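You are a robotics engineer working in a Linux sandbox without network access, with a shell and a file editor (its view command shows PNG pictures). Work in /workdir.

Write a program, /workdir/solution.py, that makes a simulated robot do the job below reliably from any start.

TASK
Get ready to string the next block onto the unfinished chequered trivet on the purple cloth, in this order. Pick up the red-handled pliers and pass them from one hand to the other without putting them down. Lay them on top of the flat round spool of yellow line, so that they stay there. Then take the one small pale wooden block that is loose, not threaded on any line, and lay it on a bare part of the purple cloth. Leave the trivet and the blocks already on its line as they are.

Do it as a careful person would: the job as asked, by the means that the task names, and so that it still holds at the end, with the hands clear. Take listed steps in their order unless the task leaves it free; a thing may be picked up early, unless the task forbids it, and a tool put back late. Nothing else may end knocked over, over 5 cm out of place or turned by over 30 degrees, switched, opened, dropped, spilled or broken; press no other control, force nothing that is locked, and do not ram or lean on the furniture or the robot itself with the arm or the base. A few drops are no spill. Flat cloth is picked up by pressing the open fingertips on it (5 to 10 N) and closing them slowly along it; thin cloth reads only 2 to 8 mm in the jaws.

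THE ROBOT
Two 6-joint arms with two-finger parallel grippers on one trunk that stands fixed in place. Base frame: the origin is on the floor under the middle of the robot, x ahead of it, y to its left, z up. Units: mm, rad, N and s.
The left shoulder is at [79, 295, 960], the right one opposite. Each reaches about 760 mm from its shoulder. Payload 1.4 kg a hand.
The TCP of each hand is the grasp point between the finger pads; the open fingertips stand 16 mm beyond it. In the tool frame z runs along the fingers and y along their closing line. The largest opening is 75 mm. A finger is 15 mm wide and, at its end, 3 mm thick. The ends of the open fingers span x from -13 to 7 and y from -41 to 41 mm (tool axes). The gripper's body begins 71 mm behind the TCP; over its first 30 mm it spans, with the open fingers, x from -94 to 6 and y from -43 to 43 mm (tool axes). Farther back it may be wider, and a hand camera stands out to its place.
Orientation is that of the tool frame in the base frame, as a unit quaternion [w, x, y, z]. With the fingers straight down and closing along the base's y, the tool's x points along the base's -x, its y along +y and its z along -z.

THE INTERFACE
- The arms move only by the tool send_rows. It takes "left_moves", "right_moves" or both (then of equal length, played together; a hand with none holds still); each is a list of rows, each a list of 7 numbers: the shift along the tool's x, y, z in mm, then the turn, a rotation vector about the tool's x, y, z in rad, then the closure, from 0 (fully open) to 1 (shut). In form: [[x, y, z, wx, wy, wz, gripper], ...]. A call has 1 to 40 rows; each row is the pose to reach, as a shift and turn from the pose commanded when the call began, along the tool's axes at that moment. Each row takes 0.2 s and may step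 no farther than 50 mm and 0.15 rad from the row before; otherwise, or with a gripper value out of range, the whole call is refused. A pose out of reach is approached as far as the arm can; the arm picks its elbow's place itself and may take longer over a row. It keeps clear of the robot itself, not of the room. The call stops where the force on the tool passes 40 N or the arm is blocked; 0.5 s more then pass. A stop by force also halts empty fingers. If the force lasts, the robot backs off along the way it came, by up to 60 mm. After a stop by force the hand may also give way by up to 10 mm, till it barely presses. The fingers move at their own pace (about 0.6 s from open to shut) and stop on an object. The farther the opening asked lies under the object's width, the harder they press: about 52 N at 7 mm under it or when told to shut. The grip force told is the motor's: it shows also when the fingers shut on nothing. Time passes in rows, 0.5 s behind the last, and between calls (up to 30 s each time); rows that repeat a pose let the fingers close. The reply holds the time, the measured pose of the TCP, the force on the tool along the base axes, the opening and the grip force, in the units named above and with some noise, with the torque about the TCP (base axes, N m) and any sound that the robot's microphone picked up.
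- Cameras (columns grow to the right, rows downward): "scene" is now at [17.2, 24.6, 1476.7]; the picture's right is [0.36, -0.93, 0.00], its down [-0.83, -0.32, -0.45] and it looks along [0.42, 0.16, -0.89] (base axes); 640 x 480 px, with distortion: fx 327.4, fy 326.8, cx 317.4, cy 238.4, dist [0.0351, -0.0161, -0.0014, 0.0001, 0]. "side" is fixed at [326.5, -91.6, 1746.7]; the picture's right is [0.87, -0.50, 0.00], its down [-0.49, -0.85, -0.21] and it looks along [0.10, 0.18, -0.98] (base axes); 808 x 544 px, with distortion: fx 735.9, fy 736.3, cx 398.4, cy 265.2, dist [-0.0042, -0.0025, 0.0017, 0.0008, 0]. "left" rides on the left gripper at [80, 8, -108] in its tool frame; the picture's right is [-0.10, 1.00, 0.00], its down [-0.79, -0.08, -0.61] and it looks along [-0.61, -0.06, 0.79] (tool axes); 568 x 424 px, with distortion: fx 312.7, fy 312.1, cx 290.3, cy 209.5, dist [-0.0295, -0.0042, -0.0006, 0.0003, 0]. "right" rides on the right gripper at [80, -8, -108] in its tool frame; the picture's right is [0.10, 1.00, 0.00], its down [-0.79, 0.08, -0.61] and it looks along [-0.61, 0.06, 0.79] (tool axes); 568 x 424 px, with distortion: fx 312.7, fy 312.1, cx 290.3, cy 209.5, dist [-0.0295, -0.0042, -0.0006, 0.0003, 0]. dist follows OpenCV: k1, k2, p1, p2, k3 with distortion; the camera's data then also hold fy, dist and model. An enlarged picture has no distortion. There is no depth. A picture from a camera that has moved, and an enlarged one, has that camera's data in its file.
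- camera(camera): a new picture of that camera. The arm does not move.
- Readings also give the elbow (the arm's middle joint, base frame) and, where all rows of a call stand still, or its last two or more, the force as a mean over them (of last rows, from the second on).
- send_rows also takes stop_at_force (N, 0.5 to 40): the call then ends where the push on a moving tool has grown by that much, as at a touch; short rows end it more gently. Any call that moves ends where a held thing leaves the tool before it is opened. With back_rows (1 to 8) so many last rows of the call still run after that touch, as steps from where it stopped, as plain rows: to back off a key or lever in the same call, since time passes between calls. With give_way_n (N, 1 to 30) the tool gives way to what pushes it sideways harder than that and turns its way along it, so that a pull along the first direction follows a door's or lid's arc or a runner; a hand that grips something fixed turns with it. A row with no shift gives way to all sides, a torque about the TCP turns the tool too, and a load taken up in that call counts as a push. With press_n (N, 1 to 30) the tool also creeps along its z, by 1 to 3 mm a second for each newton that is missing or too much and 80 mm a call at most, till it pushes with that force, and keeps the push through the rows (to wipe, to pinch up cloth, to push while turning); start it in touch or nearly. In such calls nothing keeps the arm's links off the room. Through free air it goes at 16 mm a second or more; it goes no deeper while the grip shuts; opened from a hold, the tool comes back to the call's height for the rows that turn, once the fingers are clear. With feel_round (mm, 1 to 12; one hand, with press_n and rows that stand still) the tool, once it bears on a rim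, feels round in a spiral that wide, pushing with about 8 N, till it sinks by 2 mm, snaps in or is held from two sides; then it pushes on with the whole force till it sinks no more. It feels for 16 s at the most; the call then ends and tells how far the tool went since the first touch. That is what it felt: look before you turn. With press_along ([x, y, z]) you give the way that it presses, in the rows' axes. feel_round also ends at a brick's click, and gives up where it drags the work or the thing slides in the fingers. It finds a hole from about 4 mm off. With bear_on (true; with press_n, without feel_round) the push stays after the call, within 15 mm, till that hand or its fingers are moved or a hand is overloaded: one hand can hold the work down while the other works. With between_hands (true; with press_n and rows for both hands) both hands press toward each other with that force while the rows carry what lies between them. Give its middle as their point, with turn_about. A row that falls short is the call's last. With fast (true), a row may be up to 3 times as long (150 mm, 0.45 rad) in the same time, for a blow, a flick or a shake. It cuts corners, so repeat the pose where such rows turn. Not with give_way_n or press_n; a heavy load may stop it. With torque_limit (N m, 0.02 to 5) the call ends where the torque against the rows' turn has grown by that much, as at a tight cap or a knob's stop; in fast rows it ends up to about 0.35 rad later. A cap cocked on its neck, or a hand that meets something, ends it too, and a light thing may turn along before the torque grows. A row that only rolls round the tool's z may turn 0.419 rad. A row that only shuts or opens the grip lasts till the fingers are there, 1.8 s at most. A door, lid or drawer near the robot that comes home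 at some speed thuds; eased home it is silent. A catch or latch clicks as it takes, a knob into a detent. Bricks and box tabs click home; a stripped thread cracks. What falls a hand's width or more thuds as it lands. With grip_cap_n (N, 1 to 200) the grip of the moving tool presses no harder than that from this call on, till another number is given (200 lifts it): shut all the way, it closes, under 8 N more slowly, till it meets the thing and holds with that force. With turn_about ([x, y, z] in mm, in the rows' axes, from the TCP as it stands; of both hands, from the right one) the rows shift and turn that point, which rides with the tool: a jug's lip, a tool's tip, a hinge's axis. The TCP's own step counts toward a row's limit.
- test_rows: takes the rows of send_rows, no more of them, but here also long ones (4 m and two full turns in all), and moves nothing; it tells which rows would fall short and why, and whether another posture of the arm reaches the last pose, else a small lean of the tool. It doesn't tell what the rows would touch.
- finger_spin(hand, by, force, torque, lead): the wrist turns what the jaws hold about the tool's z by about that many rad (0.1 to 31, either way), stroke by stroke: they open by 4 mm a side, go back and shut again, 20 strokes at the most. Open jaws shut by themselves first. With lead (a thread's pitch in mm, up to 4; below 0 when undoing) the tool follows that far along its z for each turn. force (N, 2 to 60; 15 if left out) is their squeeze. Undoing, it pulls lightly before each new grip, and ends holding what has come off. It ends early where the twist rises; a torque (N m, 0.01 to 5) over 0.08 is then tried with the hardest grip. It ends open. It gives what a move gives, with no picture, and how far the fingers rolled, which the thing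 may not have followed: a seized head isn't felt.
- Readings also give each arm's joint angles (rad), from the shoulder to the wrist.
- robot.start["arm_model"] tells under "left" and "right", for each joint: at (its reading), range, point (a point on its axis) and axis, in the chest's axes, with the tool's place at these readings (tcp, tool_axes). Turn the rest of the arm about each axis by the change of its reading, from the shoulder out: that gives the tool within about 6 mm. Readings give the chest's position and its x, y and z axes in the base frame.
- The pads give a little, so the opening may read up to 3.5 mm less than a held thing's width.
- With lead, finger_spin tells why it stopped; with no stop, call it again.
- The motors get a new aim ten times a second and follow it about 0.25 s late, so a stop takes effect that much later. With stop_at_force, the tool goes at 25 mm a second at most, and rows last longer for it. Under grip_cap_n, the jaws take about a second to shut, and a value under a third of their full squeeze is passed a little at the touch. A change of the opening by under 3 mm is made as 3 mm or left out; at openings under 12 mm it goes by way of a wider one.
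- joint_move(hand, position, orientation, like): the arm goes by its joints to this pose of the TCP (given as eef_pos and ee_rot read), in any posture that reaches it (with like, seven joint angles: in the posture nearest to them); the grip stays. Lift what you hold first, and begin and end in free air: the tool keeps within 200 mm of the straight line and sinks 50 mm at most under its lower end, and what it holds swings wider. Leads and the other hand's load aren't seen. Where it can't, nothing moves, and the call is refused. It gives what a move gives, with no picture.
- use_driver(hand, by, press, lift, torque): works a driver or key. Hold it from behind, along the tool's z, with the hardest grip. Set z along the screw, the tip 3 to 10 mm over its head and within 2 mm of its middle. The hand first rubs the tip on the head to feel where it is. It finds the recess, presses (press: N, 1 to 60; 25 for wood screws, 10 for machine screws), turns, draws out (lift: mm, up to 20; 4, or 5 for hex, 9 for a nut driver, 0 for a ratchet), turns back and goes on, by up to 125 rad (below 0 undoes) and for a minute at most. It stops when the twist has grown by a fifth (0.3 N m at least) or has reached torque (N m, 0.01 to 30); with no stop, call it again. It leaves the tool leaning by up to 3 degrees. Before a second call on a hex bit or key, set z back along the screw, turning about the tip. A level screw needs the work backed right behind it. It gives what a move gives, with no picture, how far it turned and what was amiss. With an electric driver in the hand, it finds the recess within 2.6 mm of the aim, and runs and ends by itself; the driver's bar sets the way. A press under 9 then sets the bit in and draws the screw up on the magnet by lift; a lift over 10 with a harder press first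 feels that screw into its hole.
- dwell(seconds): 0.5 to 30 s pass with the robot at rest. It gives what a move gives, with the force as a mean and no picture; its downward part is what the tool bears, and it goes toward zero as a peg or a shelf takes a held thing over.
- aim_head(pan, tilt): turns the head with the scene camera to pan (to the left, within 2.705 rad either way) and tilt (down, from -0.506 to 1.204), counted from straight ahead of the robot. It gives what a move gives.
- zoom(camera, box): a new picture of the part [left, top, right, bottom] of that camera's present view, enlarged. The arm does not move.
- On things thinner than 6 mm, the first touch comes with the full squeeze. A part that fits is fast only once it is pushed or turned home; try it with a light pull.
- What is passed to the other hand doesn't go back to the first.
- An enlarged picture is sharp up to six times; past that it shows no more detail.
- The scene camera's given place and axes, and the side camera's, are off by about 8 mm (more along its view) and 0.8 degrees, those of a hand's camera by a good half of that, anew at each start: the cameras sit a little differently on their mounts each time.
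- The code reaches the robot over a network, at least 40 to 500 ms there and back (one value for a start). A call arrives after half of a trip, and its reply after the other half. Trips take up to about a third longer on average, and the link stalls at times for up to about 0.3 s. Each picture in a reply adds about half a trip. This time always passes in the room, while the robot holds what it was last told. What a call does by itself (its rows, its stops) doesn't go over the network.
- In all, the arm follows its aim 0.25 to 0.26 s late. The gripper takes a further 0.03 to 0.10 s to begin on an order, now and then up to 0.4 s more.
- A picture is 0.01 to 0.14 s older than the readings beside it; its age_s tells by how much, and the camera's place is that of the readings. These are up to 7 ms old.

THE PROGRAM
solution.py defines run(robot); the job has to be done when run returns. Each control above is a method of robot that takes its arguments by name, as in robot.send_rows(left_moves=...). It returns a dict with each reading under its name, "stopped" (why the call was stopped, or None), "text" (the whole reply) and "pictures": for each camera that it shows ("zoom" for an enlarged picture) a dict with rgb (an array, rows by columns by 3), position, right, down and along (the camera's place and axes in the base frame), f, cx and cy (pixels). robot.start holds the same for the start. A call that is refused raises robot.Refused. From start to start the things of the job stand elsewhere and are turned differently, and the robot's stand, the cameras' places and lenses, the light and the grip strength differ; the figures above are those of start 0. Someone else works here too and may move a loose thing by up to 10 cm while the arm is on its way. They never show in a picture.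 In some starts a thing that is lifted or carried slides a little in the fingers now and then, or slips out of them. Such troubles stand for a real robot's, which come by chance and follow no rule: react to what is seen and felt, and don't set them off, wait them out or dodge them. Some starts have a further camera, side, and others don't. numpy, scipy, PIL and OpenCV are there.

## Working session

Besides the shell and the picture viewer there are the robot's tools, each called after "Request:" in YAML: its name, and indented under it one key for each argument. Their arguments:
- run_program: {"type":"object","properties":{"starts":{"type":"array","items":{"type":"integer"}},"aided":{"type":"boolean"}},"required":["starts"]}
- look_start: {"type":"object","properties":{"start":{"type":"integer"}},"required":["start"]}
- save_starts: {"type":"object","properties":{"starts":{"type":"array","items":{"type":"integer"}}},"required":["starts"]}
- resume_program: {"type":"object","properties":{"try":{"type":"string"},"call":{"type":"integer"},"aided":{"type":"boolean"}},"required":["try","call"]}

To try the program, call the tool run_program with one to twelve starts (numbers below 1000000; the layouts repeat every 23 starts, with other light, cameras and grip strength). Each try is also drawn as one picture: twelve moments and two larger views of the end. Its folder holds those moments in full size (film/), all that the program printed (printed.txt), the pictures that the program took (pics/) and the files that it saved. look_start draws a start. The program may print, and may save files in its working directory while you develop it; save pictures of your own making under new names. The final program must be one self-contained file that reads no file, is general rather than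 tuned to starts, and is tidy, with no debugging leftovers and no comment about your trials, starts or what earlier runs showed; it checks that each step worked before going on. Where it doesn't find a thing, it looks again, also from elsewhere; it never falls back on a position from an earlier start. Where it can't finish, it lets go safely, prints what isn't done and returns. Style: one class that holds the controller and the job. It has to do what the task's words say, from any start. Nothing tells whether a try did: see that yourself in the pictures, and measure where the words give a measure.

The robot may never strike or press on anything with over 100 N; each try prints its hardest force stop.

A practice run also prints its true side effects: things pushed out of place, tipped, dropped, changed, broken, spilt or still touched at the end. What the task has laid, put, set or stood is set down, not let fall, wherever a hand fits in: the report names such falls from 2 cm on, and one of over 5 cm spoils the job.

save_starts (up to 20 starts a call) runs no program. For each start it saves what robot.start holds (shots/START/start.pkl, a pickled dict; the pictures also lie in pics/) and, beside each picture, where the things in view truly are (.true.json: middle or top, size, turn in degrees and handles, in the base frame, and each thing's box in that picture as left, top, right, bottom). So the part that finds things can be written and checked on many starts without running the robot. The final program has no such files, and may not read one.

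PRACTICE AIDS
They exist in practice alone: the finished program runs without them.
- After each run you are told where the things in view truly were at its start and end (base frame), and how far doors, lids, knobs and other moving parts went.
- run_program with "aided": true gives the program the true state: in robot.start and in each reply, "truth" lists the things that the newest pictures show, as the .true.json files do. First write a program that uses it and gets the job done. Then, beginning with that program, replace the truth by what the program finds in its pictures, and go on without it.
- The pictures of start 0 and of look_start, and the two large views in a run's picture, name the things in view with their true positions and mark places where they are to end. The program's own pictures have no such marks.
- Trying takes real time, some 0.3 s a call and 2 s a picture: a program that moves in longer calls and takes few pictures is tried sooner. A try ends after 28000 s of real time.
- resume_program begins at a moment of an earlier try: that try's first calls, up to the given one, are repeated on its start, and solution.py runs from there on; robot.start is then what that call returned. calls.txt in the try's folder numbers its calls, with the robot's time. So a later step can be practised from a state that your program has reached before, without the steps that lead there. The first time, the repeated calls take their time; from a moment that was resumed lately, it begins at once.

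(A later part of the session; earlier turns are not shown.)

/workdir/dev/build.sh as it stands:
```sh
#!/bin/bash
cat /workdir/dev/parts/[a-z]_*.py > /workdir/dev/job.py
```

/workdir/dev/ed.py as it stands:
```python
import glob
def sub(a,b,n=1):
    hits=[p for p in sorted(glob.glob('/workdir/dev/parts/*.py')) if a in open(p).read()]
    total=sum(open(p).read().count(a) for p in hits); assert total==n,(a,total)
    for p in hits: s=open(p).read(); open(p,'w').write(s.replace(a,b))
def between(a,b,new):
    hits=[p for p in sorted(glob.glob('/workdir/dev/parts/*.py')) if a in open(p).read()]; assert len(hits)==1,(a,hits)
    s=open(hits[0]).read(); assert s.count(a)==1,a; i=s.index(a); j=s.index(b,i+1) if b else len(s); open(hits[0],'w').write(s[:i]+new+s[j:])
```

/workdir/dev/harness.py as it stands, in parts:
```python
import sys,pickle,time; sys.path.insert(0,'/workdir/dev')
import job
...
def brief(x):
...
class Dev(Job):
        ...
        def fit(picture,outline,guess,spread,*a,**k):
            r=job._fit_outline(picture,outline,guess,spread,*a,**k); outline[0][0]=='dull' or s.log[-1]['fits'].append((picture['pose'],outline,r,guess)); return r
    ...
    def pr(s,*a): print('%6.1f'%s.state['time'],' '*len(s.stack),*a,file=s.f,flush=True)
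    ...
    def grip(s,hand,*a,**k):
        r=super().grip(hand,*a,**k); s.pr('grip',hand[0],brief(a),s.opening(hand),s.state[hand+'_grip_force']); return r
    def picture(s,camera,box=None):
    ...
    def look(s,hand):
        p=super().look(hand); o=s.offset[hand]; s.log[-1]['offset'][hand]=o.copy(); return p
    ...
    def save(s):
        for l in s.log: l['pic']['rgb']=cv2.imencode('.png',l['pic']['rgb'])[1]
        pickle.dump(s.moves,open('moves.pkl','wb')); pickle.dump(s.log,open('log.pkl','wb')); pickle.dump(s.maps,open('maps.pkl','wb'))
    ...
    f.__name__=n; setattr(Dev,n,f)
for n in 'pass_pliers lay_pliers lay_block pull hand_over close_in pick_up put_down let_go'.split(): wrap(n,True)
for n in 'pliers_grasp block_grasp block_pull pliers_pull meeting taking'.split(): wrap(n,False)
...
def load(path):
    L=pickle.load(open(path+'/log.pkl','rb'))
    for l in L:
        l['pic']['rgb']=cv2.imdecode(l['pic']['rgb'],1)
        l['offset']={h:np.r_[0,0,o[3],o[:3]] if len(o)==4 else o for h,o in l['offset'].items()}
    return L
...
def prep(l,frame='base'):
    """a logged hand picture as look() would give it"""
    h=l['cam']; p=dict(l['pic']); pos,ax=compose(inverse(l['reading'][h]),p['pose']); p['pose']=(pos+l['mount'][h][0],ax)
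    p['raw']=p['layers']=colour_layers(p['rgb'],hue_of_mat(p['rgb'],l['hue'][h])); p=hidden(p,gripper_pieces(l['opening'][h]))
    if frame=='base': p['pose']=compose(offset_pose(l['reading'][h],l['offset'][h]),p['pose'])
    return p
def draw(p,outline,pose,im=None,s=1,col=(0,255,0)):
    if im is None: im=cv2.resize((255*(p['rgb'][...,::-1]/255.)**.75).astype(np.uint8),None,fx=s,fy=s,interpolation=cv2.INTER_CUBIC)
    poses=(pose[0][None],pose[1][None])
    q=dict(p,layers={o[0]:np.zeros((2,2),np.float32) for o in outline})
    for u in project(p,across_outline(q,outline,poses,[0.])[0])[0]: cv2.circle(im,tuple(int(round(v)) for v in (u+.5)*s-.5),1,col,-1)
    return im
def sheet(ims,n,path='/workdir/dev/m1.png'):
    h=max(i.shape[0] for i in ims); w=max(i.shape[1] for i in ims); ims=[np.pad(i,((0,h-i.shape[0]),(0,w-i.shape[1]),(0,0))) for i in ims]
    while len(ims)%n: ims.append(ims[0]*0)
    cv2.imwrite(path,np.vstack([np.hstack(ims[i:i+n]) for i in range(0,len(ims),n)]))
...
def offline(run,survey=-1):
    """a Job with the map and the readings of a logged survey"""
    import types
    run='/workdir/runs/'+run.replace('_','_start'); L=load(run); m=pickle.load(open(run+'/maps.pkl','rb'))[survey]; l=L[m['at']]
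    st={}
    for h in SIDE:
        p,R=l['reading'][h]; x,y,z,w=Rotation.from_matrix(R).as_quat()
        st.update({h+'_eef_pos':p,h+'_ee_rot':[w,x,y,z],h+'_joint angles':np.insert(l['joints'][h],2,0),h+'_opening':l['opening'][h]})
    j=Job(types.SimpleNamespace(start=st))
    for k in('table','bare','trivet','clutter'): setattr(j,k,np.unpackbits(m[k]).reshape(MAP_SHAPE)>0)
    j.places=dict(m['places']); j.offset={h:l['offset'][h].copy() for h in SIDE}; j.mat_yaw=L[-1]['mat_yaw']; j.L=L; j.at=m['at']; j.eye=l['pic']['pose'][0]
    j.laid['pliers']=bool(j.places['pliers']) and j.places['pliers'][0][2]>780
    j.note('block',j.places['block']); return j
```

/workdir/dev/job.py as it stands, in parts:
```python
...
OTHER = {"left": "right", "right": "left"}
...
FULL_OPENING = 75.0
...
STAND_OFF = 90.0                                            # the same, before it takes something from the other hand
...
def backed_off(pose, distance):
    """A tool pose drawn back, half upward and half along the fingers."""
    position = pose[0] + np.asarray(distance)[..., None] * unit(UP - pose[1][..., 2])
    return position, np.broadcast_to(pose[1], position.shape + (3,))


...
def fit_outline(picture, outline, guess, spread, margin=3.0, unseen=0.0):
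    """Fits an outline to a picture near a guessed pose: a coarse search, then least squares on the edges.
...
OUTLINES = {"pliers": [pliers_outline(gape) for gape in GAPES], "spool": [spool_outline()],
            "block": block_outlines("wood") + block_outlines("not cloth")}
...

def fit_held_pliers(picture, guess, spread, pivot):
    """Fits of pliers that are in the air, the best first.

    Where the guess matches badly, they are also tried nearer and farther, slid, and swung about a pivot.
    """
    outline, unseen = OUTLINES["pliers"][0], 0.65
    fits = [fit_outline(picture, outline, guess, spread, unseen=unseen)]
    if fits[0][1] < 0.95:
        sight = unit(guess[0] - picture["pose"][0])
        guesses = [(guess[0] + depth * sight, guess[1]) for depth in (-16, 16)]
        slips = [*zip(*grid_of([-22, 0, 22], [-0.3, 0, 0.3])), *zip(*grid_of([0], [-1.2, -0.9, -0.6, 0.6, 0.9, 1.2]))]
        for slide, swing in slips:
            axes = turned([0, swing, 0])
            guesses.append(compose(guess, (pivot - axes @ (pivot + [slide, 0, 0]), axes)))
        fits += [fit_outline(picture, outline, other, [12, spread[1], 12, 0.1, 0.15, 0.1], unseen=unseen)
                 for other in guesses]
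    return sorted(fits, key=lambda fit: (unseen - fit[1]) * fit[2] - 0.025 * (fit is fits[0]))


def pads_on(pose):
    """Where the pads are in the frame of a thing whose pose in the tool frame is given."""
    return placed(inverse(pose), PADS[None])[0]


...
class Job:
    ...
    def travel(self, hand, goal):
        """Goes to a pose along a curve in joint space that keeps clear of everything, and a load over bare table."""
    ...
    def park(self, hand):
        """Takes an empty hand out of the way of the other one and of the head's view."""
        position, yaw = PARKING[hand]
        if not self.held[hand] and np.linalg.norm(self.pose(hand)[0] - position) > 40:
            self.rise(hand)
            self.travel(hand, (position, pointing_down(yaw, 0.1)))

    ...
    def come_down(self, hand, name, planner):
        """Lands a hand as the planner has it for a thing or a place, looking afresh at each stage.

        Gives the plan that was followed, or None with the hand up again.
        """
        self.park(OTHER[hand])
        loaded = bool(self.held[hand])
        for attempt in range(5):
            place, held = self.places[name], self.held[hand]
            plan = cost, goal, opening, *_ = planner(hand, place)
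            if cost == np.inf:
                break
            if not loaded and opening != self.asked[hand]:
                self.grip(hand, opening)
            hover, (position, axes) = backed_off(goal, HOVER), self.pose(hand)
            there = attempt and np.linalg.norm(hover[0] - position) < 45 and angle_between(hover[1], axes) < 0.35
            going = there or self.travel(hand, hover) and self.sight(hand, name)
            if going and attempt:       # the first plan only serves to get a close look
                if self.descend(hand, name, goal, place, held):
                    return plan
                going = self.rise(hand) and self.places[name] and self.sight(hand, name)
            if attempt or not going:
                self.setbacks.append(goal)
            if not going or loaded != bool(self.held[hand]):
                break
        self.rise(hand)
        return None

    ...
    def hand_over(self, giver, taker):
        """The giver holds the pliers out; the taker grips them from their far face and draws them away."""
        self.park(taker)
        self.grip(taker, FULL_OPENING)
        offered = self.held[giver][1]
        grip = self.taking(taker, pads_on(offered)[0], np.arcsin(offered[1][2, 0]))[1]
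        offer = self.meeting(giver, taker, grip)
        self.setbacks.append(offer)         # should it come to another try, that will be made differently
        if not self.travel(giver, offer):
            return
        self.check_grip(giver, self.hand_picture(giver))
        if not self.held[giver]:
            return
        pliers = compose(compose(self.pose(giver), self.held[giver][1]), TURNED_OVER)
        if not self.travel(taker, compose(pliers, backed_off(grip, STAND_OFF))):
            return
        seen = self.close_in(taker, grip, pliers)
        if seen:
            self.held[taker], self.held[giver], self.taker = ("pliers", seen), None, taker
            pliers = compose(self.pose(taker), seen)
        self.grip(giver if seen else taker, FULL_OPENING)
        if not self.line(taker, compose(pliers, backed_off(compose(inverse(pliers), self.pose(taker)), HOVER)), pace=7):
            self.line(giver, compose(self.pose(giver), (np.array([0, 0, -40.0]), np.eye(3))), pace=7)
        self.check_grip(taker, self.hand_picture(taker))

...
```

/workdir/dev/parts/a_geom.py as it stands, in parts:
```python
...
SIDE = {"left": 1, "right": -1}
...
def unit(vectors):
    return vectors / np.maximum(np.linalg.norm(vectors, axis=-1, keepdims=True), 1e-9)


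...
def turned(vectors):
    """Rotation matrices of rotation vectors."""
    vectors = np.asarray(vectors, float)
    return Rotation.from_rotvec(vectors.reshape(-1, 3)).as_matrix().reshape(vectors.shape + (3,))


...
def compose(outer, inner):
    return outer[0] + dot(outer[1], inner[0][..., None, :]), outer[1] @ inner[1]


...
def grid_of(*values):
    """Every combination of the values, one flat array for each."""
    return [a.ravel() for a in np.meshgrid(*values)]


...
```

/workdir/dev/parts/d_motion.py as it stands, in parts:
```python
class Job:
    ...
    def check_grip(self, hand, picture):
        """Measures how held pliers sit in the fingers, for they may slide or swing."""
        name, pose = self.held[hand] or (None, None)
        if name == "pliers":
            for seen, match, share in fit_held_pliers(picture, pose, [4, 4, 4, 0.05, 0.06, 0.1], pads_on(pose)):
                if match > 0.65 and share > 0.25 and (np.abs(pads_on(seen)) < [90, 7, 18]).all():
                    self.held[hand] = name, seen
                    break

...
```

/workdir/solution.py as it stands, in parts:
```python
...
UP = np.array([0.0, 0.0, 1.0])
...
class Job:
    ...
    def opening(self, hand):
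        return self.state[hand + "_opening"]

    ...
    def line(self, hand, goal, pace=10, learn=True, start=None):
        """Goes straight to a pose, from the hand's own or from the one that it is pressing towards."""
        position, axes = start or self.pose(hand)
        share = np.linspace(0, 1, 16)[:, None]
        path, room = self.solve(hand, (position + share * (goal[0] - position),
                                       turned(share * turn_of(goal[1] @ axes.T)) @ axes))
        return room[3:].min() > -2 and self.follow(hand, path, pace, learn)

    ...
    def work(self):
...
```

```bash
cd /workdir && python3 - <<'E'
import sys; sys.path.insert(0,'/workdir/dev')
from ed import *
between('''    outline, unseen = OUTLINES["pliers"][0], 0.65
''','''    return sorted(fits, key=lambda fit: (unseen - fit[1])''','''    def slipped(slide, swing):
        axes = turned([0, swing, 0])
        return compose(guess, (pivot - axes @ (pivot + [slide, 0, 0]), axes))

    def refits(guesses):
        return [fit_outline(picture, outline, other, [12, spread[1], 12, 0.1, 0.15, 0.1], unseen=unseen)
                for other in guesses]

    outline, unseen = OUTLINES["pliers"][0], 0.65
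    fits = [fit_outline(picture, outline, guess, spread, unseen=unseen)]
    if fits[0][1] < 0.95:
        fits += refits((guess[0] + depth * unit(guess[0] - picture["pose"][0]), guess[1]) for depth in (-16, 16))
        fits += refits(map(slipped, *grid_of([-22, 0, 22], [-0.3, 0, 0.3])))
    if not any(map(sound, fits)):
        fits += refits(slipped(0, swing) for swing in (-1.2, -0.9, -0.6, 0.6, 0.9, 1.2))
''')
sub('''def fit_held_pliers(picture, guess, spread, pivot):
''','''def sound(fit):
    """Whether enough of the pliers is in view, and matches, to rely on a fit."""
    return fit[1] > 0.65 and fit[2] > 0.25


def fit_held_pliers(picture, guess, spread, pivot):
''')
sub('''            for seen, match, share in fit_held_pliers(picture, pose, [4, 4, 4, 0.05, 0.06, 0.1], pads_on(pose)):
                if match > 0.65 and share > 0.25 and (np.abs(pads_on(seen)) < [90, 7, 18]).all():
''','''            for seen, *_ in filter(sound, fit_held_pliers(picture, pose, [4, 4, 4, 0.05, 0.06, 0.1], pads_on(pose))):
                if (np.abs(pads_on(seen)) < [90, 7, 18]).all():
''')
E
dev/build.sh; awk 'length>120' dev/parts/*.py; cat /tmp/t56.txt | tail -3
cat > dev/t57.py <<'E'
import sys; sys.path.insert(0,'/workdir/dev')
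from harness import *
ims=[]; O=OUTLINES['pliers'][0]
for run in sys.argv[1:]:
    L=load('/workdir/runs/'+run.replace('_','_start')); n=0
    for i,l in enumerate(L[:-1]):
        h=l['cam']
        if h not in SIDE: continue
        g=next((s for s in SIDE if l['held'][s] and l['held'][s][0]=='pliers'),None)
        if not g or 'lay_pliers' in l['tag'] or not L[i+1]['held'][g]: continue
        t=l['truth'].get('pliers'); p=prep(l,'tool'); before,after=l['held'][g][1],L[i+1]['held'][g][1]
        if h==g: pose=after
        else:
            pose,m,_=min((x[2] for x in l['fits']),key=lambda x:(.65-x[1])*x[2])
            if l['tag']==L[i-1]['tag']: continue
        print(run,i,h,l['tag'].split('/')[-1],'swing before %.2f after %.2f'%(np.arcsin(before[1][2,0]),np.arcsin(after[1][2,0])),'pads',pads_on(after).round(),'best %.2f/%.2f'%min((x[2] for x in l['fits']),key=lambda x:(.65-x[1])*x[2])[1:])
        im=cv2.resize(draw(p,O,pose),None,fx=.7,fy=.7,interpolation=cv2.INTER_AREA); cv2.putText(im,'%s #%d'%(run,i),(5,15),0,.5,(0,255,255)); ims.append(im)
sheet(ims[:12],4)
E
python3 dev/t57.py 037_184 037_185
```

```text
025_start140 17 pictures
025_start141 11 pictures
025_start142 11 pictures
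037_184 11 left pick_up swing before 0.13 after 0.14 pads [50.  1.  1.] best 0.97/0.42
037_184 12 left pass_pliers swing before 0.14 after -0.20 pads [49.  2.  9.] best 0.97/0.44
037_184 13 left hand_over swing before -0.20 after -0.24 pads [49.  1. 13.] best 0.88/0.50
037_184 14 right close_in swing before -0.24 after -0.25 pads [49.  1. 13.] best 0.81/1.00
037_184 18 right hand_over swing before -0.22 after -0.21 pads [-22.  -0.  -4.] best 0.95/0.67
037_185 11 left pick_up swing before -0.27 after -0.23 pads [49. -0.  2.] best 0.92/0.43
037_185 12 left pass_pliers swing before -0.23 after -0.33 pads [48. -0.  8.] best 0.93/0.47
037_185 13 left hand_over swing before -0.33 after -0.80 pads [ 44.   1. -16.] best 1.00/0.48
037_185 14 right close_in swing before -0.80 after -0.54 pads [ 44.   1. -16.] best 0.84/0.97
037_185 18 right hand_over swing before -0.14 after -0.14 pads [-24.  -1.  -4.] best 0.97/0.68
```

View /workdir/dev/m1.png

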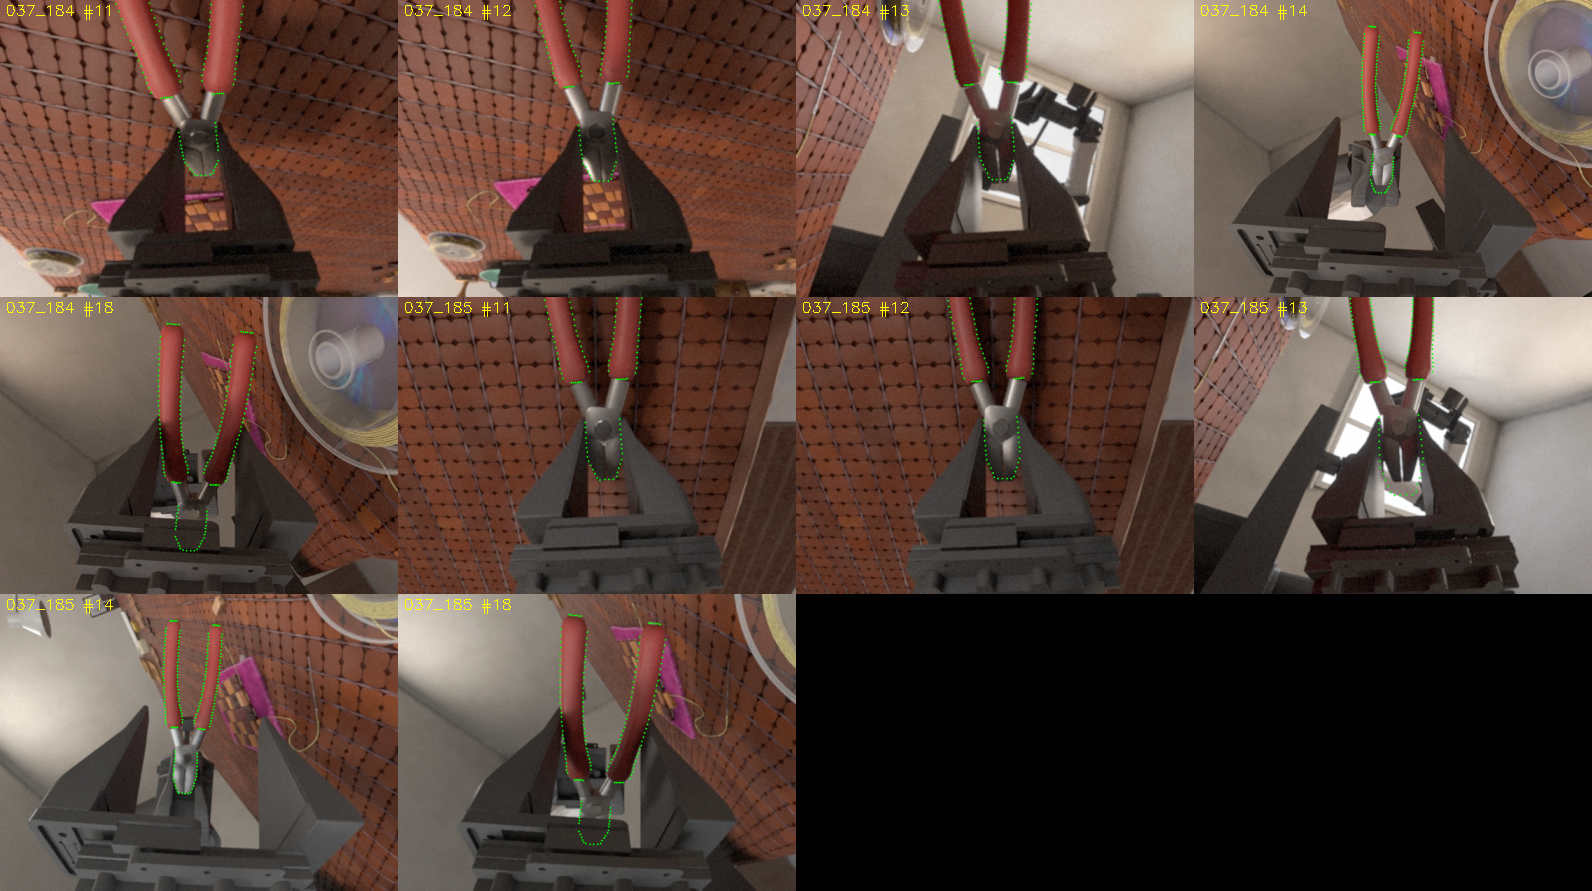

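```bash
cd /workdir && cat > dev/swing.py <<'E'
"""Practice only: loosens the grip once after a lift, so that the pliers swing in the fingers."""
import sys; sys.path.insert(0,'/workdir/dev')
from harness import *
PLAN={285:('giver',0),310:('giver',30),333:('giver',65),292:('taker',0),206:('giver',65)}
class Swing(Dev):
    loosened=False
    def loosen(s,hand,extra,force):
        s.loosened=True; p,R=s.pose(hand)
        if extra: s.line(hand,(p+extra*UP,R),pace=7)
        s.grip(hand,0,force); s.robot.dwell(seconds=1); s.grip(hand,0,200); s.pr('LOOSENED',hand,s.opening(hand))
        s.look(hand); s.pr('TRUE',s.T.get('pliers'),brief(s.pose(hand)))
    def pick_up(s,hand,name,planner,force):
        ok=super().pick_up(hand,name,planner,force)
        if ok and name=='pliers' and not s.loosened and s.plan[0]=='giver': s.loosen(hand,s.plan[1],9)
        return ok
    def sight(s,hand,name):
        if name=='spool' and not s.loosened and s.plan[0]=='taker': s.loosen(hand,0,5)
        return super().sight(hand,name)
def run(robot):
    j=Swing(robot); t=time.process_time()
    robot.aim_head(pan=.25,tilt=1.)
    x=j.T.get('pliers',{'centre':[285]})['centre'][0]; j.plan=PLAN[min(PLAN,key=lambda k:abs(k-x))]; j.pr('PLAN',x,j.plan)
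    try: j.work()
    finally: j.pr('END cpu %.0f'%(time.process_time()-t),j.laid); j.save()
E
printf "import sys; sys.path.insert(0,'/workdir/dev')\nfrom swing import run\n" > solution.py
```

```text
(no output)
```

Request:
run_program:
  starts: [180,177,181,188]
  aided: true

```text
start 180: the program ran to its end; ended at 423 s after 129 calls; force stops 0; side effects: none; picture: runs/038_start180/film.png
truly, at the start (base frame, mm): pliers middle [285.0, 385.0, 768.0], turned -177.0 degrees; line spool middle [509.0, -78.0, 771.0], turned 167.0 degrees; pale wooden block middle [602.0, 44.0, 764.0], turned -143.0 degrees; microfibre cloth middle [491.0, 216.0, 761.0], its own corners [[456.0, 336.0, 762.0], [381.0, 153.0, 762.0], [527.0, 93.0, 762.0], [601.0, 282.0, 762.0]], 100% lying open; block pair middle [427.0, 191.0, 767.0], turned to -0.1 degrees (shut 0.0, open 16.0); block pair middle [434.0, 216.0, 767.0], turned to -0.1 degrees (shut 0.0, open 16.0); block pair middle [442.0, 241.0, 767.0], turned to -1.5 degrees (shut 0.0, open 16.0); block pair middle [449.0, 265.0, 767.0], turned to 0.0 degrees (shut 0.0, open 16.0); inner strung block middle [452.0, 186.0, 766.0], turned -17.0 degrees; block pair middle [459.0, 208.0, 766.0], turned to -0.1 degrees (shut 0.0, open 16.0); outer strung block middle [446.0, 160.0, 766.0], turned -3.0 degrees; block pair middle [466.0, 233.0, 766.0], turned to -0.8 degrees (shut 0.0, open 16.0); block pair middle [457.0, 290.0, 767.0], turned to 0.1 degrees (shut 0.0, open 16.0); working line middle [424.0, 116.0, 762.0]; block pair middle [474.0, 258.0, 766.0], turned to 0.0 degrees (shut 0.0, open 16.0); block pair middle [476.0, 176.0, 766.0], turned to -0.1 degrees (shut 0.0, open 16.0)
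truly, at the end (base frame, mm): pliers middle [522.0, -71.0, 790.0], turned -80.0 degrees; line spool middle [509.0, -77.0, 771.0], turned 167.0 degrees; pale wooden block middle [505.0, 124.0, 767.0], turned -162.0 degrees; microfibre cloth middle [492.0, 215.0, 761.0], its own corners [[456.0, 336.0, 762.0], [383.0, 152.0, 762.0], [527.0, 93.0, 762.0], [601.0, 281.0, 762.0]], 100% lying open; spool line middle [564.0, -105.0, 764.0]; rubber stamp middle [682.0, -307.0, 797.0], turned -135.0 degrees; block pair middle [457.0, 290.0, 767.0], turned to 0.1 degrees (shut 0.0, open 16.0); block pair middle [449.0, 265.0, 767.0], turned to 0.1 degrees (shut 0.0, open 16.0); block pair middle [442.0, 240.0, 767.0], turned to -1.5 degrees (shut 0.0, open 16.0)
truly, parts that move: block pair turns from 0 (shut) to 16 (open) degrees: -0.1 at the start, -0.1 to -0 on the way, -0 at the end; block pair turns from 0 (shut) to 16 (open) degrees: -0.1 at the start, -0.1 to -0 on the way, -0 at the end; block pair turns from 0 (shut) to 16 (open) degrees: -1.5 at the start, -1.5 to -1.5 on the way, -1.5 at the end; block pair turns from 0 (shut) to 16 (open) degrees: 0 at the start, 0 to 0.1 on the way, 0.1 at the end; block pair turns from 0 (shut) to 16 (open) degrees: -0.1 at the start, -0.1 to -0 on the way, -0 at the end; block pair turns from 0 (shut) to 16 (open) degrees: -0.8 at the start, -0.8 to -0.8 on the way, -0.8 at the end; block pair turns from 0 (shut) to 16 (open) degrees: 0.1 at the start, 0.1 to 0.1 on the way, 0.1 at the end; block pair turns from 0 (shut) to 16 (open) degrees: 0 at the start, 0 to 0 on the way, 0 at the end

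start 177: the program crashed; ended at 74 s after 29 calls; force stops 0; side effects: pliers was dropped, not set down; pliers was let fall 8 cm into its place; picture: runs/038_start177/film.png
truly, at the start (base frame, mm): pliers middle [310.0, 410.0, 768.0], turned 150.0 degrees; line spool middle [502.0, -62.0, 771.0], turned 21.0 degrees; pale wooden block middle [617.0, 16.0, 764.0], turned -38.0 degrees; microfibre cloth middle [491.0, 216.0, 761.0], its own corners [[456.0, 336.0, 762.0], [381.0, 153.0, 762.0], [527.0, 93.0, 762.0], [601.0, 282.0, 762.0]], 100% lying open; block pair middle [427.0, 191.0, 767.0], turned to -0.1 degrees (shut 0.0, open 16.0); block pair middle [434.0, 216.0, 767.0], turned to -0.1 degrees (shut 0.0, open 16.0); outer strung block middle [446.0, 160.0, 766.0], turned -3.0 degrees; block pair middle [442.0, 241.0, 767.0], turned to -1.5 degrees (shut 0.0, open 16.0); inner strung block middle [452.0, 186.0, 766.0], turned -17.0 degrees; block pair middle [459.0, 208.0, 766.0], turned to -0.1 degrees (shut 0.0, open 16.0); working line middle [424.0, 116.0, 762.0]; block pair middle [449.0, 265.0, 767.0], turned to 0.0 degrees (shut 0.0, open 16.0); spool line middle [442.0, -70.0, 764.0]; block pair middle [466.0, 233.0, 766.0], turned to -0.8 degrees (shut 0.0, open 16.0); block pair middle [476.0, 176.0, 766.0], turned to -0.1 degrees (shut 0.0, open 16.0); block pair middle [484.0, 201.0, 766.0], turned to -0.1 degrees (shut 0.0, open 16.0)
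truly, at the end (base frame, mm): pliers middle [183.0, 414.0, 768.0], turned 126.0 degrees; line spool middle [502.0, -62.0, 771.0], turned 21.0 degrees; pale wooden block middle [617.0, 16.0, 764.0], turned -38.0 degrees; microfibre cloth middle [491.0, 216.0, 761.0], its own corners [[456.0, 336.0, 762.0], [381.0, 153.0, 762.0], [527.0, 93.0, 762.0], [601.0, 282.0, 762.0]], 100% lying open; block pair middle [457.0, 290.0, 767.0], turned to 0.1 degrees (shut 0.0, open 16.0); block pair middle [449.0, 265.0, 767.0], turned to 0.0 degrees (shut 0.0, open 16.0); block pair middle [442.0, 241.0, 767.0], turned to -1.5 degrees (shut 0.0, open 16.0); block pair middle [481.0, 282.0, 766.0], turned to 0.1 degrees (shut 0.0, open 16.0); block pair middle [474.0, 258.0, 766.0], turned to 0.0 degrees (shut 0.0, open 16.0); block pair middle [434.0, 216.0, 767.0], turned to -0.1 degrees (shut 0.0, open 16.0); block pair middle [466.0, 233.0, 766.0], turned to -0.8 degrees (shut 0.0, open 16.0); block pair middle [506.0, 275.0, 766.0], turned to 0.1 degrees (shut 0.0, open 16.0); block pair middle [427.0, 191.0, 767.0], turned to -0.1 degrees (shut 0.0, open 16.0); block pair middle [499.0, 250.0, 766.0], turned to 0.0 degrees (shut 0.0, open 16.0); block pair middle [459.0, 208.0, 766.0], turned to -0.1 degrees (shut 0.0, open 16.0); unfinished trivet middle [491.0, 226.0, 766.0], turned -107.0 degrees
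truly, parts that move: block pair turns from 0 (shut) to 16 (open) degrees: -0.1 at the start, -0.1 to -0.1 on the way, -0.1 at the end; block pair turns from 0 (shut) to 16 (open) degrees: -0.1 at the start, -0.1 to -0.1 on the way, -0.1 at the end; block pair turns from 0 (shut) to 16 (open) degrees: -1.5 at the start, -1.5 to -1.5 on the way, -1.5 at the end; block pair turns from 0 (shut) to 16 (open) degrees: -0.1 at the start, -0.1 to -0.1 on the way, -0.1 at the end; block pair turns from 0 (shut) to 16 (open) degrees: 0 at the start, 0 to 0 on the way, 0 at the end; block pair turns from 0 (shut) to 16 (open) degrees: -0.8 at the start, -0.8 to -0.8 on the way, -0.8 at the end; block pair turns from 0 (shut) to 16 (open) degrees: -0.1 at the start, -0.1 to -0.1 on the way, -0.1 at the end; block pair turns from 0 (shut) to 16 (open) degrees: -0.1 at the start, -0.1 to -0.1 on the way, -0.1 at the end
Traceback (most recent call last):
  File "/workdir/dev/swing.py", line 23, in run
    try: j.work()
         ~~~~~~^^
  File "/workdir/dev/job.py", line 1633, in work
    step()
    ~~~~^^
  File "/workdir/dev/harness.py", line 67, in f
    try: r=getattr(Job,n)(s,*a,**k)
           ~~~~~~~~~~~~~~^^^^^^^^^^
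  File "/workdir/dev/job.py", line 1566, in pass_pliers
    self.hand_over(giver, OTHER[giver])
    ~~~~~~~~~~~~~~^^^^^^^^^^^^^^^^^^^^^
  File "/workdir/dev/harness.py", line 67, in f
    try: r=getattr(Job,n)(s,*a,**k)
           ~~~~~~~~~~~~~~^^^^^^^^^^
  File "/workdir/dev/job.py", line 1483, in hand_over
    offered = self.held[giver][1]
              ~~~~~~~~~~~~~~~~^^^
TypeError: 'NoneType' object is not subscriptable

start 181: the program ran to its end; ended at 317 s after 119 calls; force stops 0; side effects: none; picture: runs/038_start181/film.png
truly, at the start (base frame, mm): pliers middle [333.0, 372.0, 768.0], turned 155.0 degrees; line spool middle [552.0, -94.0, 771.0], turned 142.0 degrees; pale wooden block middle [714.0, 142.0, 764.0], turned -103.0 degrees; microfibre cloth middle [562.0, 216.0, 761.0], its own corners [[527.0, 336.0, 762.0], [452.0, 153.0, 762.0], [598.0, 93.0, 762.0], [672.0, 282.0, 762.0]], 100% lying open; block pair middle [497.0, 191.0, 767.0], turned to -0.1 degrees (shut 0.0, open 16.0); block pair middle [505.0, 216.0, 767.0], turned to -0.1 degrees (shut 0.0, open 16.0); block pair middle [512.0, 241.0, 767.0], turned to -1.5 degrees (shut 0.0, open 16.0); block pair middle [520.0, 265.0, 767.0], turned to 0.0 degrees (shut 0.0, open 16.0); inner strung block middle [523.0, 186.0, 766.0], turned -17.0 degrees; outer strung block middle [516.0, 160.0, 766.0], turned -3.0 degrees; working line middle [495.0, 116.0, 762.0]; block pair middle [530.0, 208.0, 766.0], turned to -0.1 degrees (shut 0.0, open 16.0); block pair middle [527.0, 290.0, 767.0], turned to 0.1 degrees (shut 0.0, open 16.0); block pair middle [537.0, 233.0, 766.0], turned to -0.8 degrees (shut 0.0, open 16.0); block pair middle [544.0, 258.0, 766.0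], turned to 0.0 degrees (shut 0.0, open 16.0); block pair middle [547.0, 176.0, 766.0], turned to -0.1 degrees (shut 0.0, open 16.0)
truly, at the end (base frame, mm): pliers middle [545.0, -98.0, 790.0], turned 69.0 degrees; line spool middle [553.0, -94.0, 771.0], turned 142.0 degrees; pale wooden block middle [576.0, 125.0, 767.0], turned -94.0 degrees; microfibre cloth middle [563.0, 216.0, 761.0], its own corners [[527.0, 336.0, 762.0], [454.0, 152.0, 762.0], [599.0, 94.0, 762.0], [672.0, 282.0, 762.0]], 100% lying open; spool line middle [591.0, -142.0, 764.0]
truly, parts that move: block pair turns from 0 (shut) to 16 (open) degrees: -0.1 at the start, -0.1 to -0 on the way, -0 at the end; block pair turns from 0 (shut) to 16 (open) degrees: -0.1 at the start, -0.1 to -0.1 on the way, -0.1 at the end; block pair turns from 0 (shut) to 16 (open) degrees: -1.5 at the start, -1.5 to -1.5 on the way, -1.5 at the end; block pair turns from 0 (shut) to 16 (open) degrees: 0 at the start, 0 to 0 on the way, 0 at the end; block pair turns from 0 (shut) to 16 (open) degrees: -0.1 at the start, -0.1 to -0 on the way, -0 at the end; block pair turns from 0 (shut) to 16 (open) degrees: 0.1 at the start, 0.1 to 0.1 on the way, 0.1 at the end; block pair turns from 0 (shut) to 16 (open) degrees: -0.8 at the start, -0.8 to -0.8 on the way, -0.8 at the end; block pair turns from 0 (shut) to 16 (open) degrees: 0 at the start, 0 to 0 on the way, 0 at the end

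start 188: the program ran to its end; ended at 356 s after 112 calls; force stops 0; side effects: none; picture: runs/038_start188/film.png
truly, at the start (base frame, mm): pliers middle [292.0, 302.0, 768.0], turned -151.0 degrees; line spool middle [507.0, -61.0, 771.0], turned -3.0 degrees; pale wooden block middle [683.0, 146.0, 764.0], turned 11.0 degrees; microfibre cloth middle [491.0, 216.0, 761.0], its own corners [[456.0, 336.0, 762.0], [381.0, 153.0, 762.0], [527.0, 93.0, 762.0], [601.0, 282.0, 762.0]], 100% lying open; block pair middle [442.0, 241.0, 767.0], turned to -1.5 degrees (shut 0.0, open 16.0); block pair middle [434.0, 216.0, 767.0], turned to -0.1 degrees (shut 0.0, open 16.0); block pair middle [449.0, 265.0, 767.0], turned to 0.0 degrees (shut 0.0, open 16.0); block pair middle [427.0, 191.0, 767.0], turned to -0.1 degrees (shut 0.0, open 16.0); block pair middle [466.0, 233.0, 766.0], turned to -0.8 degrees (shut 0.0, open 16.0); block pair middle [457.0, 290.0, 767.0], turned to 0.1 degrees (shut 0.0, open 16.0); block pair middle [459.0, 208.0, 766.0], turned to -0.1 degrees (shut 0.0, open 16.0); block pair middle [474.0, 258.0, 766.0], turned to 0.0 degrees (shut 0.0, open 16.0); inner strung block middle [452.0, 186.0, 766.0], turned -17.0 degrees; block pair middle [481.0, 282.0, 766.0], turned to 0.1 degrees (shut 0.0, open 16.0); unfinished trivet middle [491.0, 226.0, 766.0], turned -107.0 degrees; block pair middle [484.0, 201.0, 766.0], turned to -0.1 degrees (shut 0.0, open 16.0)
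truly, at the end (base frame, mm): pliers middle [509.0, -50.0, 790.0], turned -29.0 degrees; line spool middle [508.0, -62.0, 771.0], turned -2.0 degrees; pale wooden block middle [508.0, 124.0, 767.0], turned -1.0 degrees; microfibre cloth middle [493.0, 215.0, 761.0], its own corners [[456.0, 336.0, 762.0], [386.0, 150.0, 762.0], [531.0, 94.0, 762.0], [601.0, 282.0, 762.0]], 100% lying open; spool line middle [450.0, -45.0, 764.0]; rubber stamp middle [682.0, -308.0, 797.0], turned -135.0 degrees
truly, parts that move: block pair turns from 0 (shut) to 16 (open) degrees: -1.5 at the start, -1.5 to -1.5 on the way, -1.5 at the end; block pair turns from 0 (shut) to 16 (open) degrees: -0.1 at the start, -0.1 to -0 on the way, -0 at the end; block pair turns from 0 (shut) to 16 (open) degrees: 0 at the start, 0 to 0 on the way, 0 at the end; block pair turns from 0 (shut) to 16 (open) degrees: -0.1 at the start, -0.1 to -0.1 on the way, -0.1 at the end; block pair turns from 0 (shut) to 16 (open) degrees: -0.8 at the start, -0.8 to -0.8 on the way, -0.8 at the end; block pair turns from 0 (shut) to 16 (open) degrees: 0.1 at the start, 0.1 to 0.1 on the way, 0.1 at the end; block pair turns from 0 (shut) to 16 (open) degrees: -0.1 at the start, -0.1 to -0.1 on the way, -0.1 at the end; block pair turns from 0 (shut) to 16 (open) degrees: 0 at the start, 0 to 0 on the way, 0 at the end
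```

```bash
cd /workdir && cp dev/job_v032.py solution.py; for r in 180 177 181 188; do echo == $r; grep -E "PLAN|LOOSENED|TRUE|ODD|held #|> (hand_over|lay_|let_go|pick_up)|< (close_in|put_down)|= (taking|meeting|travel|line|descend)|laying.*inf|END" runs/038_start$r/dbg.txt | sed -n '/LOOSENED/,/lay_block/p' | sed -E "s/  +/ /g; s/\[ /[/g; s/'//g; s/( [0-9.-]+\/[0-9.]+){3,}/ ../g; s/ z \[[^]]*\]//; s/size.*tilt/tilt/; s/, handles.*\}//; s/ x\[[^]]*\]//g" | cut -c1-140 | head -24; done
```

```text
== 180
 71.6 LOOSENED left 54.5
 71.6 held #13 l [40.4 0.1 23.9] x [0.96 0.02 0.29] 0.98/0.65
 71.6 TRUE {name: pliers, centre: [296.0, 386.0, 791.0], tilt: 17, foot_top_z: [758.0, 824.0] [337.9 376.2 818.5] z(-178,6)
 71.6 > hand_over left right
 73.8 = taking right (1.9, [-3.1 0. 4.7] z(0,14))
 73.8 = meeting left [492.7 56.7 892.9] z(-76,88)
 81.1 ODD False stopped in row 12 (left hand): the held thing left the tool; the commanded pose is now the measured one [stopped in row 12 (
 81.1 = travel left False
 93.0 = taking right (0.6, [-25.1 0. 4.7] z(0,14))
 93.0 = taking left (1.3, [-26.2 0. 4.9] z(0,21))
 93.0 > pick_up left pliers pliers_grasp 200
 146.1 held #23 l [-45.6 0. 14.3] x [0.98 -0.04 -0.19] ..
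 146.1 > hand_over left right
 153.0 = taking right (1.5, [-20.8 0. 5. ] z(-180,14))
 153.0 = meeting left [443.1 56.8 907.6] z(-71,87)
 173.6 held #24 l [-36. -0.7 12.7] x [0.93 0.02 -0.37] ..
 219.9 < close_in [-21. 0.4 -0.5] z(1,14) 0.99/0.83
 225.8 held #29 r [-21.3 0.4 -1.3] x [-0.97 0.01 -0.25] 0.97/0.67
 225.8 > lay_pliers
 261.8 held #30 r [-20.7 -0.1 -1.7] x [-0.98 0. -0.22] ..
 274.4 held #31 r [-21. 0.3 -1.2] x [-0.98 0. -0.2 ] ..
 285.8 held #32 r [-21.9 0.2 -1.8] x [-0.98 -0. -0.19] ..
 294.0 held #33 r [-21.1 -0.1 -1.7] x [-0.98 0. -0.2 ] ..
 310.9 < put_down [506.2 -70.1 793.2] z(-42,178)
== 177
 72.7 LOOSENED left 0.0
 72.7 TRUE {name: pliers, centre: [183.0, 414.0, 768.0], tilt: 179, foot_top_z: [758.0, 777.0] [290.1 424.6 900. ] z(125,6)
 72.7 > hand_over left right
 74.3 END cpu 24 {pliers: False, block: False}
== 181
 68.3 LOOSENED left 23.4
 68.3 held #12 l [-17.2 -0.9 49.9] x [0.27 -0. -0.96] ..
 68.3 TRUE {name: pliers, centre: [306.0, 382.0, 846.0], tilt: 84, foot_top_z: [760.0, 933.0] [273.3 380.4 903.8] z(159,8)
 68.3 > hand_over left right
 73.7 = taking right (0.3, [-25.1 0. 4.7] z(0,14))
 73.7 = meeting left [424.8 98.3 883.3] z(-72,77)
 93.5 held #13 l [-18.2 1.1 54.8] x [0.24 0.02 -0.97] ..
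 141.7 < close_in [-20.7 2.7 11.4] z(-180,15) ..
 146.9 held #18 r [-21.8 0.1 10.8] x [-0.97 0.01 0.25] ..
 146.9 > lay_pliers
 177.2 held #19 r [-21.7 -0.3 10.1] x [-0.97 0.01 0.25] 0.98/0.79
 180.5 held #20 r [-21.6 0.1 9.8] x [-0.97 0.01 0.25] 0.98/0.79
 184.0 held #21 r [-21.6 -0.4 10. ] x [-0.97 0.01 0.26] 0.99/0.80
 187.8 held #22 r [-21. -0.3 9.7] x [-0.96 0.01 0.26] 0.97/0.79
 196.0 < put_down [518.3 -101.3 795.1] z(94,179)
 208.0 > lay_block
== 188
 171.8 LOOSENED right 52.9
 171.8 held #18 r [-22.3 -0.2 15.3] x [-0.93 -0.01 0.36] ..
 171.8 TRUE {name: pliers, centre: [480.0, -62.0, 839.0], tilt: 142, foot_top_z: [779.0, 899.0] [472. -54.6 866.3] z(-18,17)
 171.8 held #19 r [-22.3 -0.2 15.3] x [-0.93 -0.01 0.36] ..
 190.0 held #20 r [-12.1 0.7 26.6] x [-0.64 0.01 0.77] ..
 190.0 = descend right False
 198.6 held #21 r [-12.4 -0. 27.6] x [-0.65 -0. 0.76] ..
 208.3 held #22 r [-12.4 -0. 27.6] x [-0.65 -0. 0.76] ..
 218.8 held #23 r [-12.9 -0.5 28.1] x [-0.65 -0. 0.76] ..
 226.1 held #24 r [-12.9 -0.5 28.1] x [-0.65 -0. 0.76] ..
 236.0 held #25 r [-12.9 -0.5 28.1] x [-0.65 -0. 0.76] ..
 249.9 < put_down [511.4 -63.4 792.1] z(-113,179)
 263.3 > lay_block
```

```bash
cd /workdir && python3 - <<'E'
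import sys; sys.path.insert(0,'/workdir/dev')
from ed import *
sub('''        self.park(OTHER[hand])
        loaded = bool(self.held[hand])
        for attempt in range(5):
            place, held = self.places[name], self.held[hand]
''','''        loaded = bool(self.held[hand])
        self.park(OTHER[hand])
        for attempt in range(5):
            place, held = self.places[name], self.held[hand]
            if loaded and not held:
                break
''')
sub('''            if not going or loaded != bool(self.held[hand]):
''','''            if not going:
''')
sub('''        self.grip(taker, FULL_OPENING)
        offered = self.held[giver][1]
''','''        self.grip(taker, FULL_OPENING)
        if not self.held[giver]:
            return
        offered = self.held[giver][1]
''')
sub('''        if not self.travel(taker, compose(pliers, backed_off(grip, STAND_OFF))):
''','''        if not (self.travel(taker, compose(pliers, backed_off(grip, STAND_OFF))) and self.held[giver]):
''')
E
dev/build.sh; awk 'length>120' dev/parts/*.py; grep -n -E 'self\.held\[[a-zA-Z]+(\[[a-z]+\])?\]\[|self\.places\[[a-z"]+\]\[|, self\.places\[[a-z"]+\]|= self\.places\[' dev/job.py | sed -E 's/: +/: /' | cut -c1-150
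```

```text
892: self.last_known[self.held[hand][0]], self.held[hand] = self.pose(hand)[0], None
904: weight = WEIGHTS[self.held[hand][0]] if self.held[hand] else 0.0
1043: self.places["cloth"] = self.places["cloth"] or self.find_cloth(plan)
1071: spool = self.places["spool"]
1083: spool = self.places["spool"][0]
1094: where &= ~footprint(other, self.places[other])
1110: solids.append((footprint("pliers", self.places["pliers"]), SPOOL_HEIGHT + 2 * PLIERS_HALF_HEIGHT))
1161: picture, expected = self.look(hand), self.places[name]
1228: block = self.places["block"][0]
1230: for end in (self.places["cloth"][0], arm_base(self.nearest_hand("cloth")))]
1242: return min(SIDE, key=lambda hand: level_distance(self.places[name][0], arm_base(hand)))
1264: cost[good] += self.laying_costs(hand, "pliers", self.places["spool"], spot, flip[good], tilt[good])
1277: cost = (self.laying_costs(taker, "pliers", self.places["spool"], spot, flip, tilt) + flip + (tilt / 0.5) ** 2
1285: pliers = self.held[giver][1]
1291: free = np.minimum(free, 30 + distance_from(footprint("block", self.places["block"])))
1319: + self.laying_costs(hand, "block", self.places["cloth"], 0, 0, tilt))
1371: return next((hand for hand in SIDE if self.held[hand] and self.held[hand][0] == name), None)
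1381: place, held = self.places[name], self.held[hand]
1409: now = self.places[name]
1449: pose, wide = compose(inverse(self.pose(hand)), self.places[name]), self.asked[hand]
1467: pose = compose(self.pose(hand), self.held[hand][1])
1487: offered = self.held[giver][1]
1496: pliers = compose(compose(self.pose(giver), self.held[giver][1]), TURNED_OVER)
1511: pivot = pads_on(self.held[giver][1]) * [1, -1, -1]
1529: believed, axes = self.held[hand][1], squared_up(compose(inverse(self.pose(hand)), pliers))[1]
1535: hand = min(hands, key=lambda side: planner(side, self.places[name])[0])
1539: (position, axes), (opening, way), start = self.pose(hand), plan[2:], self.places[name][0]
1552: cost = min(grasp(hand, self.places[name])[0] for hand in hands)
1562: if self.places["block"] and level_distance(self.places["block"][0], self.places["spool"][0]) < 160:
1566: giver = min(SIDE, key=lambda hand: self.pliers_grasp(hand, self.places["pliers"])[0]
1583: level = lying(*left_as[0][:2], yaw_of(left_as), self.places["spool"][0][2] + PLIERS_HALF_HEIGHT)
1594: hand = min(SIDE, key=lambda side: self.block_grasp(side, self.places["block"])[0])
1602: block = self.places["block"] or block
```

```bash
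cd /workdir && python3 - <<'E'
s=open('dev/swing.py').read()
s=s.replace("PLAN={285:('giver',0),310:('giver',30),333:('giver',65),292:('taker',0),206:('giver',65)}","PLAN={310:('giver',30),269:('stall',0),231:('stall',0)}")
s=s.replace("    def sight(s,","""    stalls=None
    def stall(s,key):
        s.stalls=s.stalls or {}; s.stalls[key]=s.stalls.get(key,0)+1
        hit=s.plan[0]=='stall' and s.stalls[key]<=3
        if hit: s.pr('STALL',key)
        return hit
    def hand_over(s,*a):
        if not s.stall('pass'): super().hand_over(*a)
    def put_down(s,hand,place):
        if place=='table' or not s.stall(place): return super().put_down(hand,place)
    def sight(s,""")
open('dev/swing.py','w').write(s)
E
printf "import sys; sys.path.insert(0,'/workdir/dev')\nfrom swing import run\n" > solution.py
```

```text
(no output)
```

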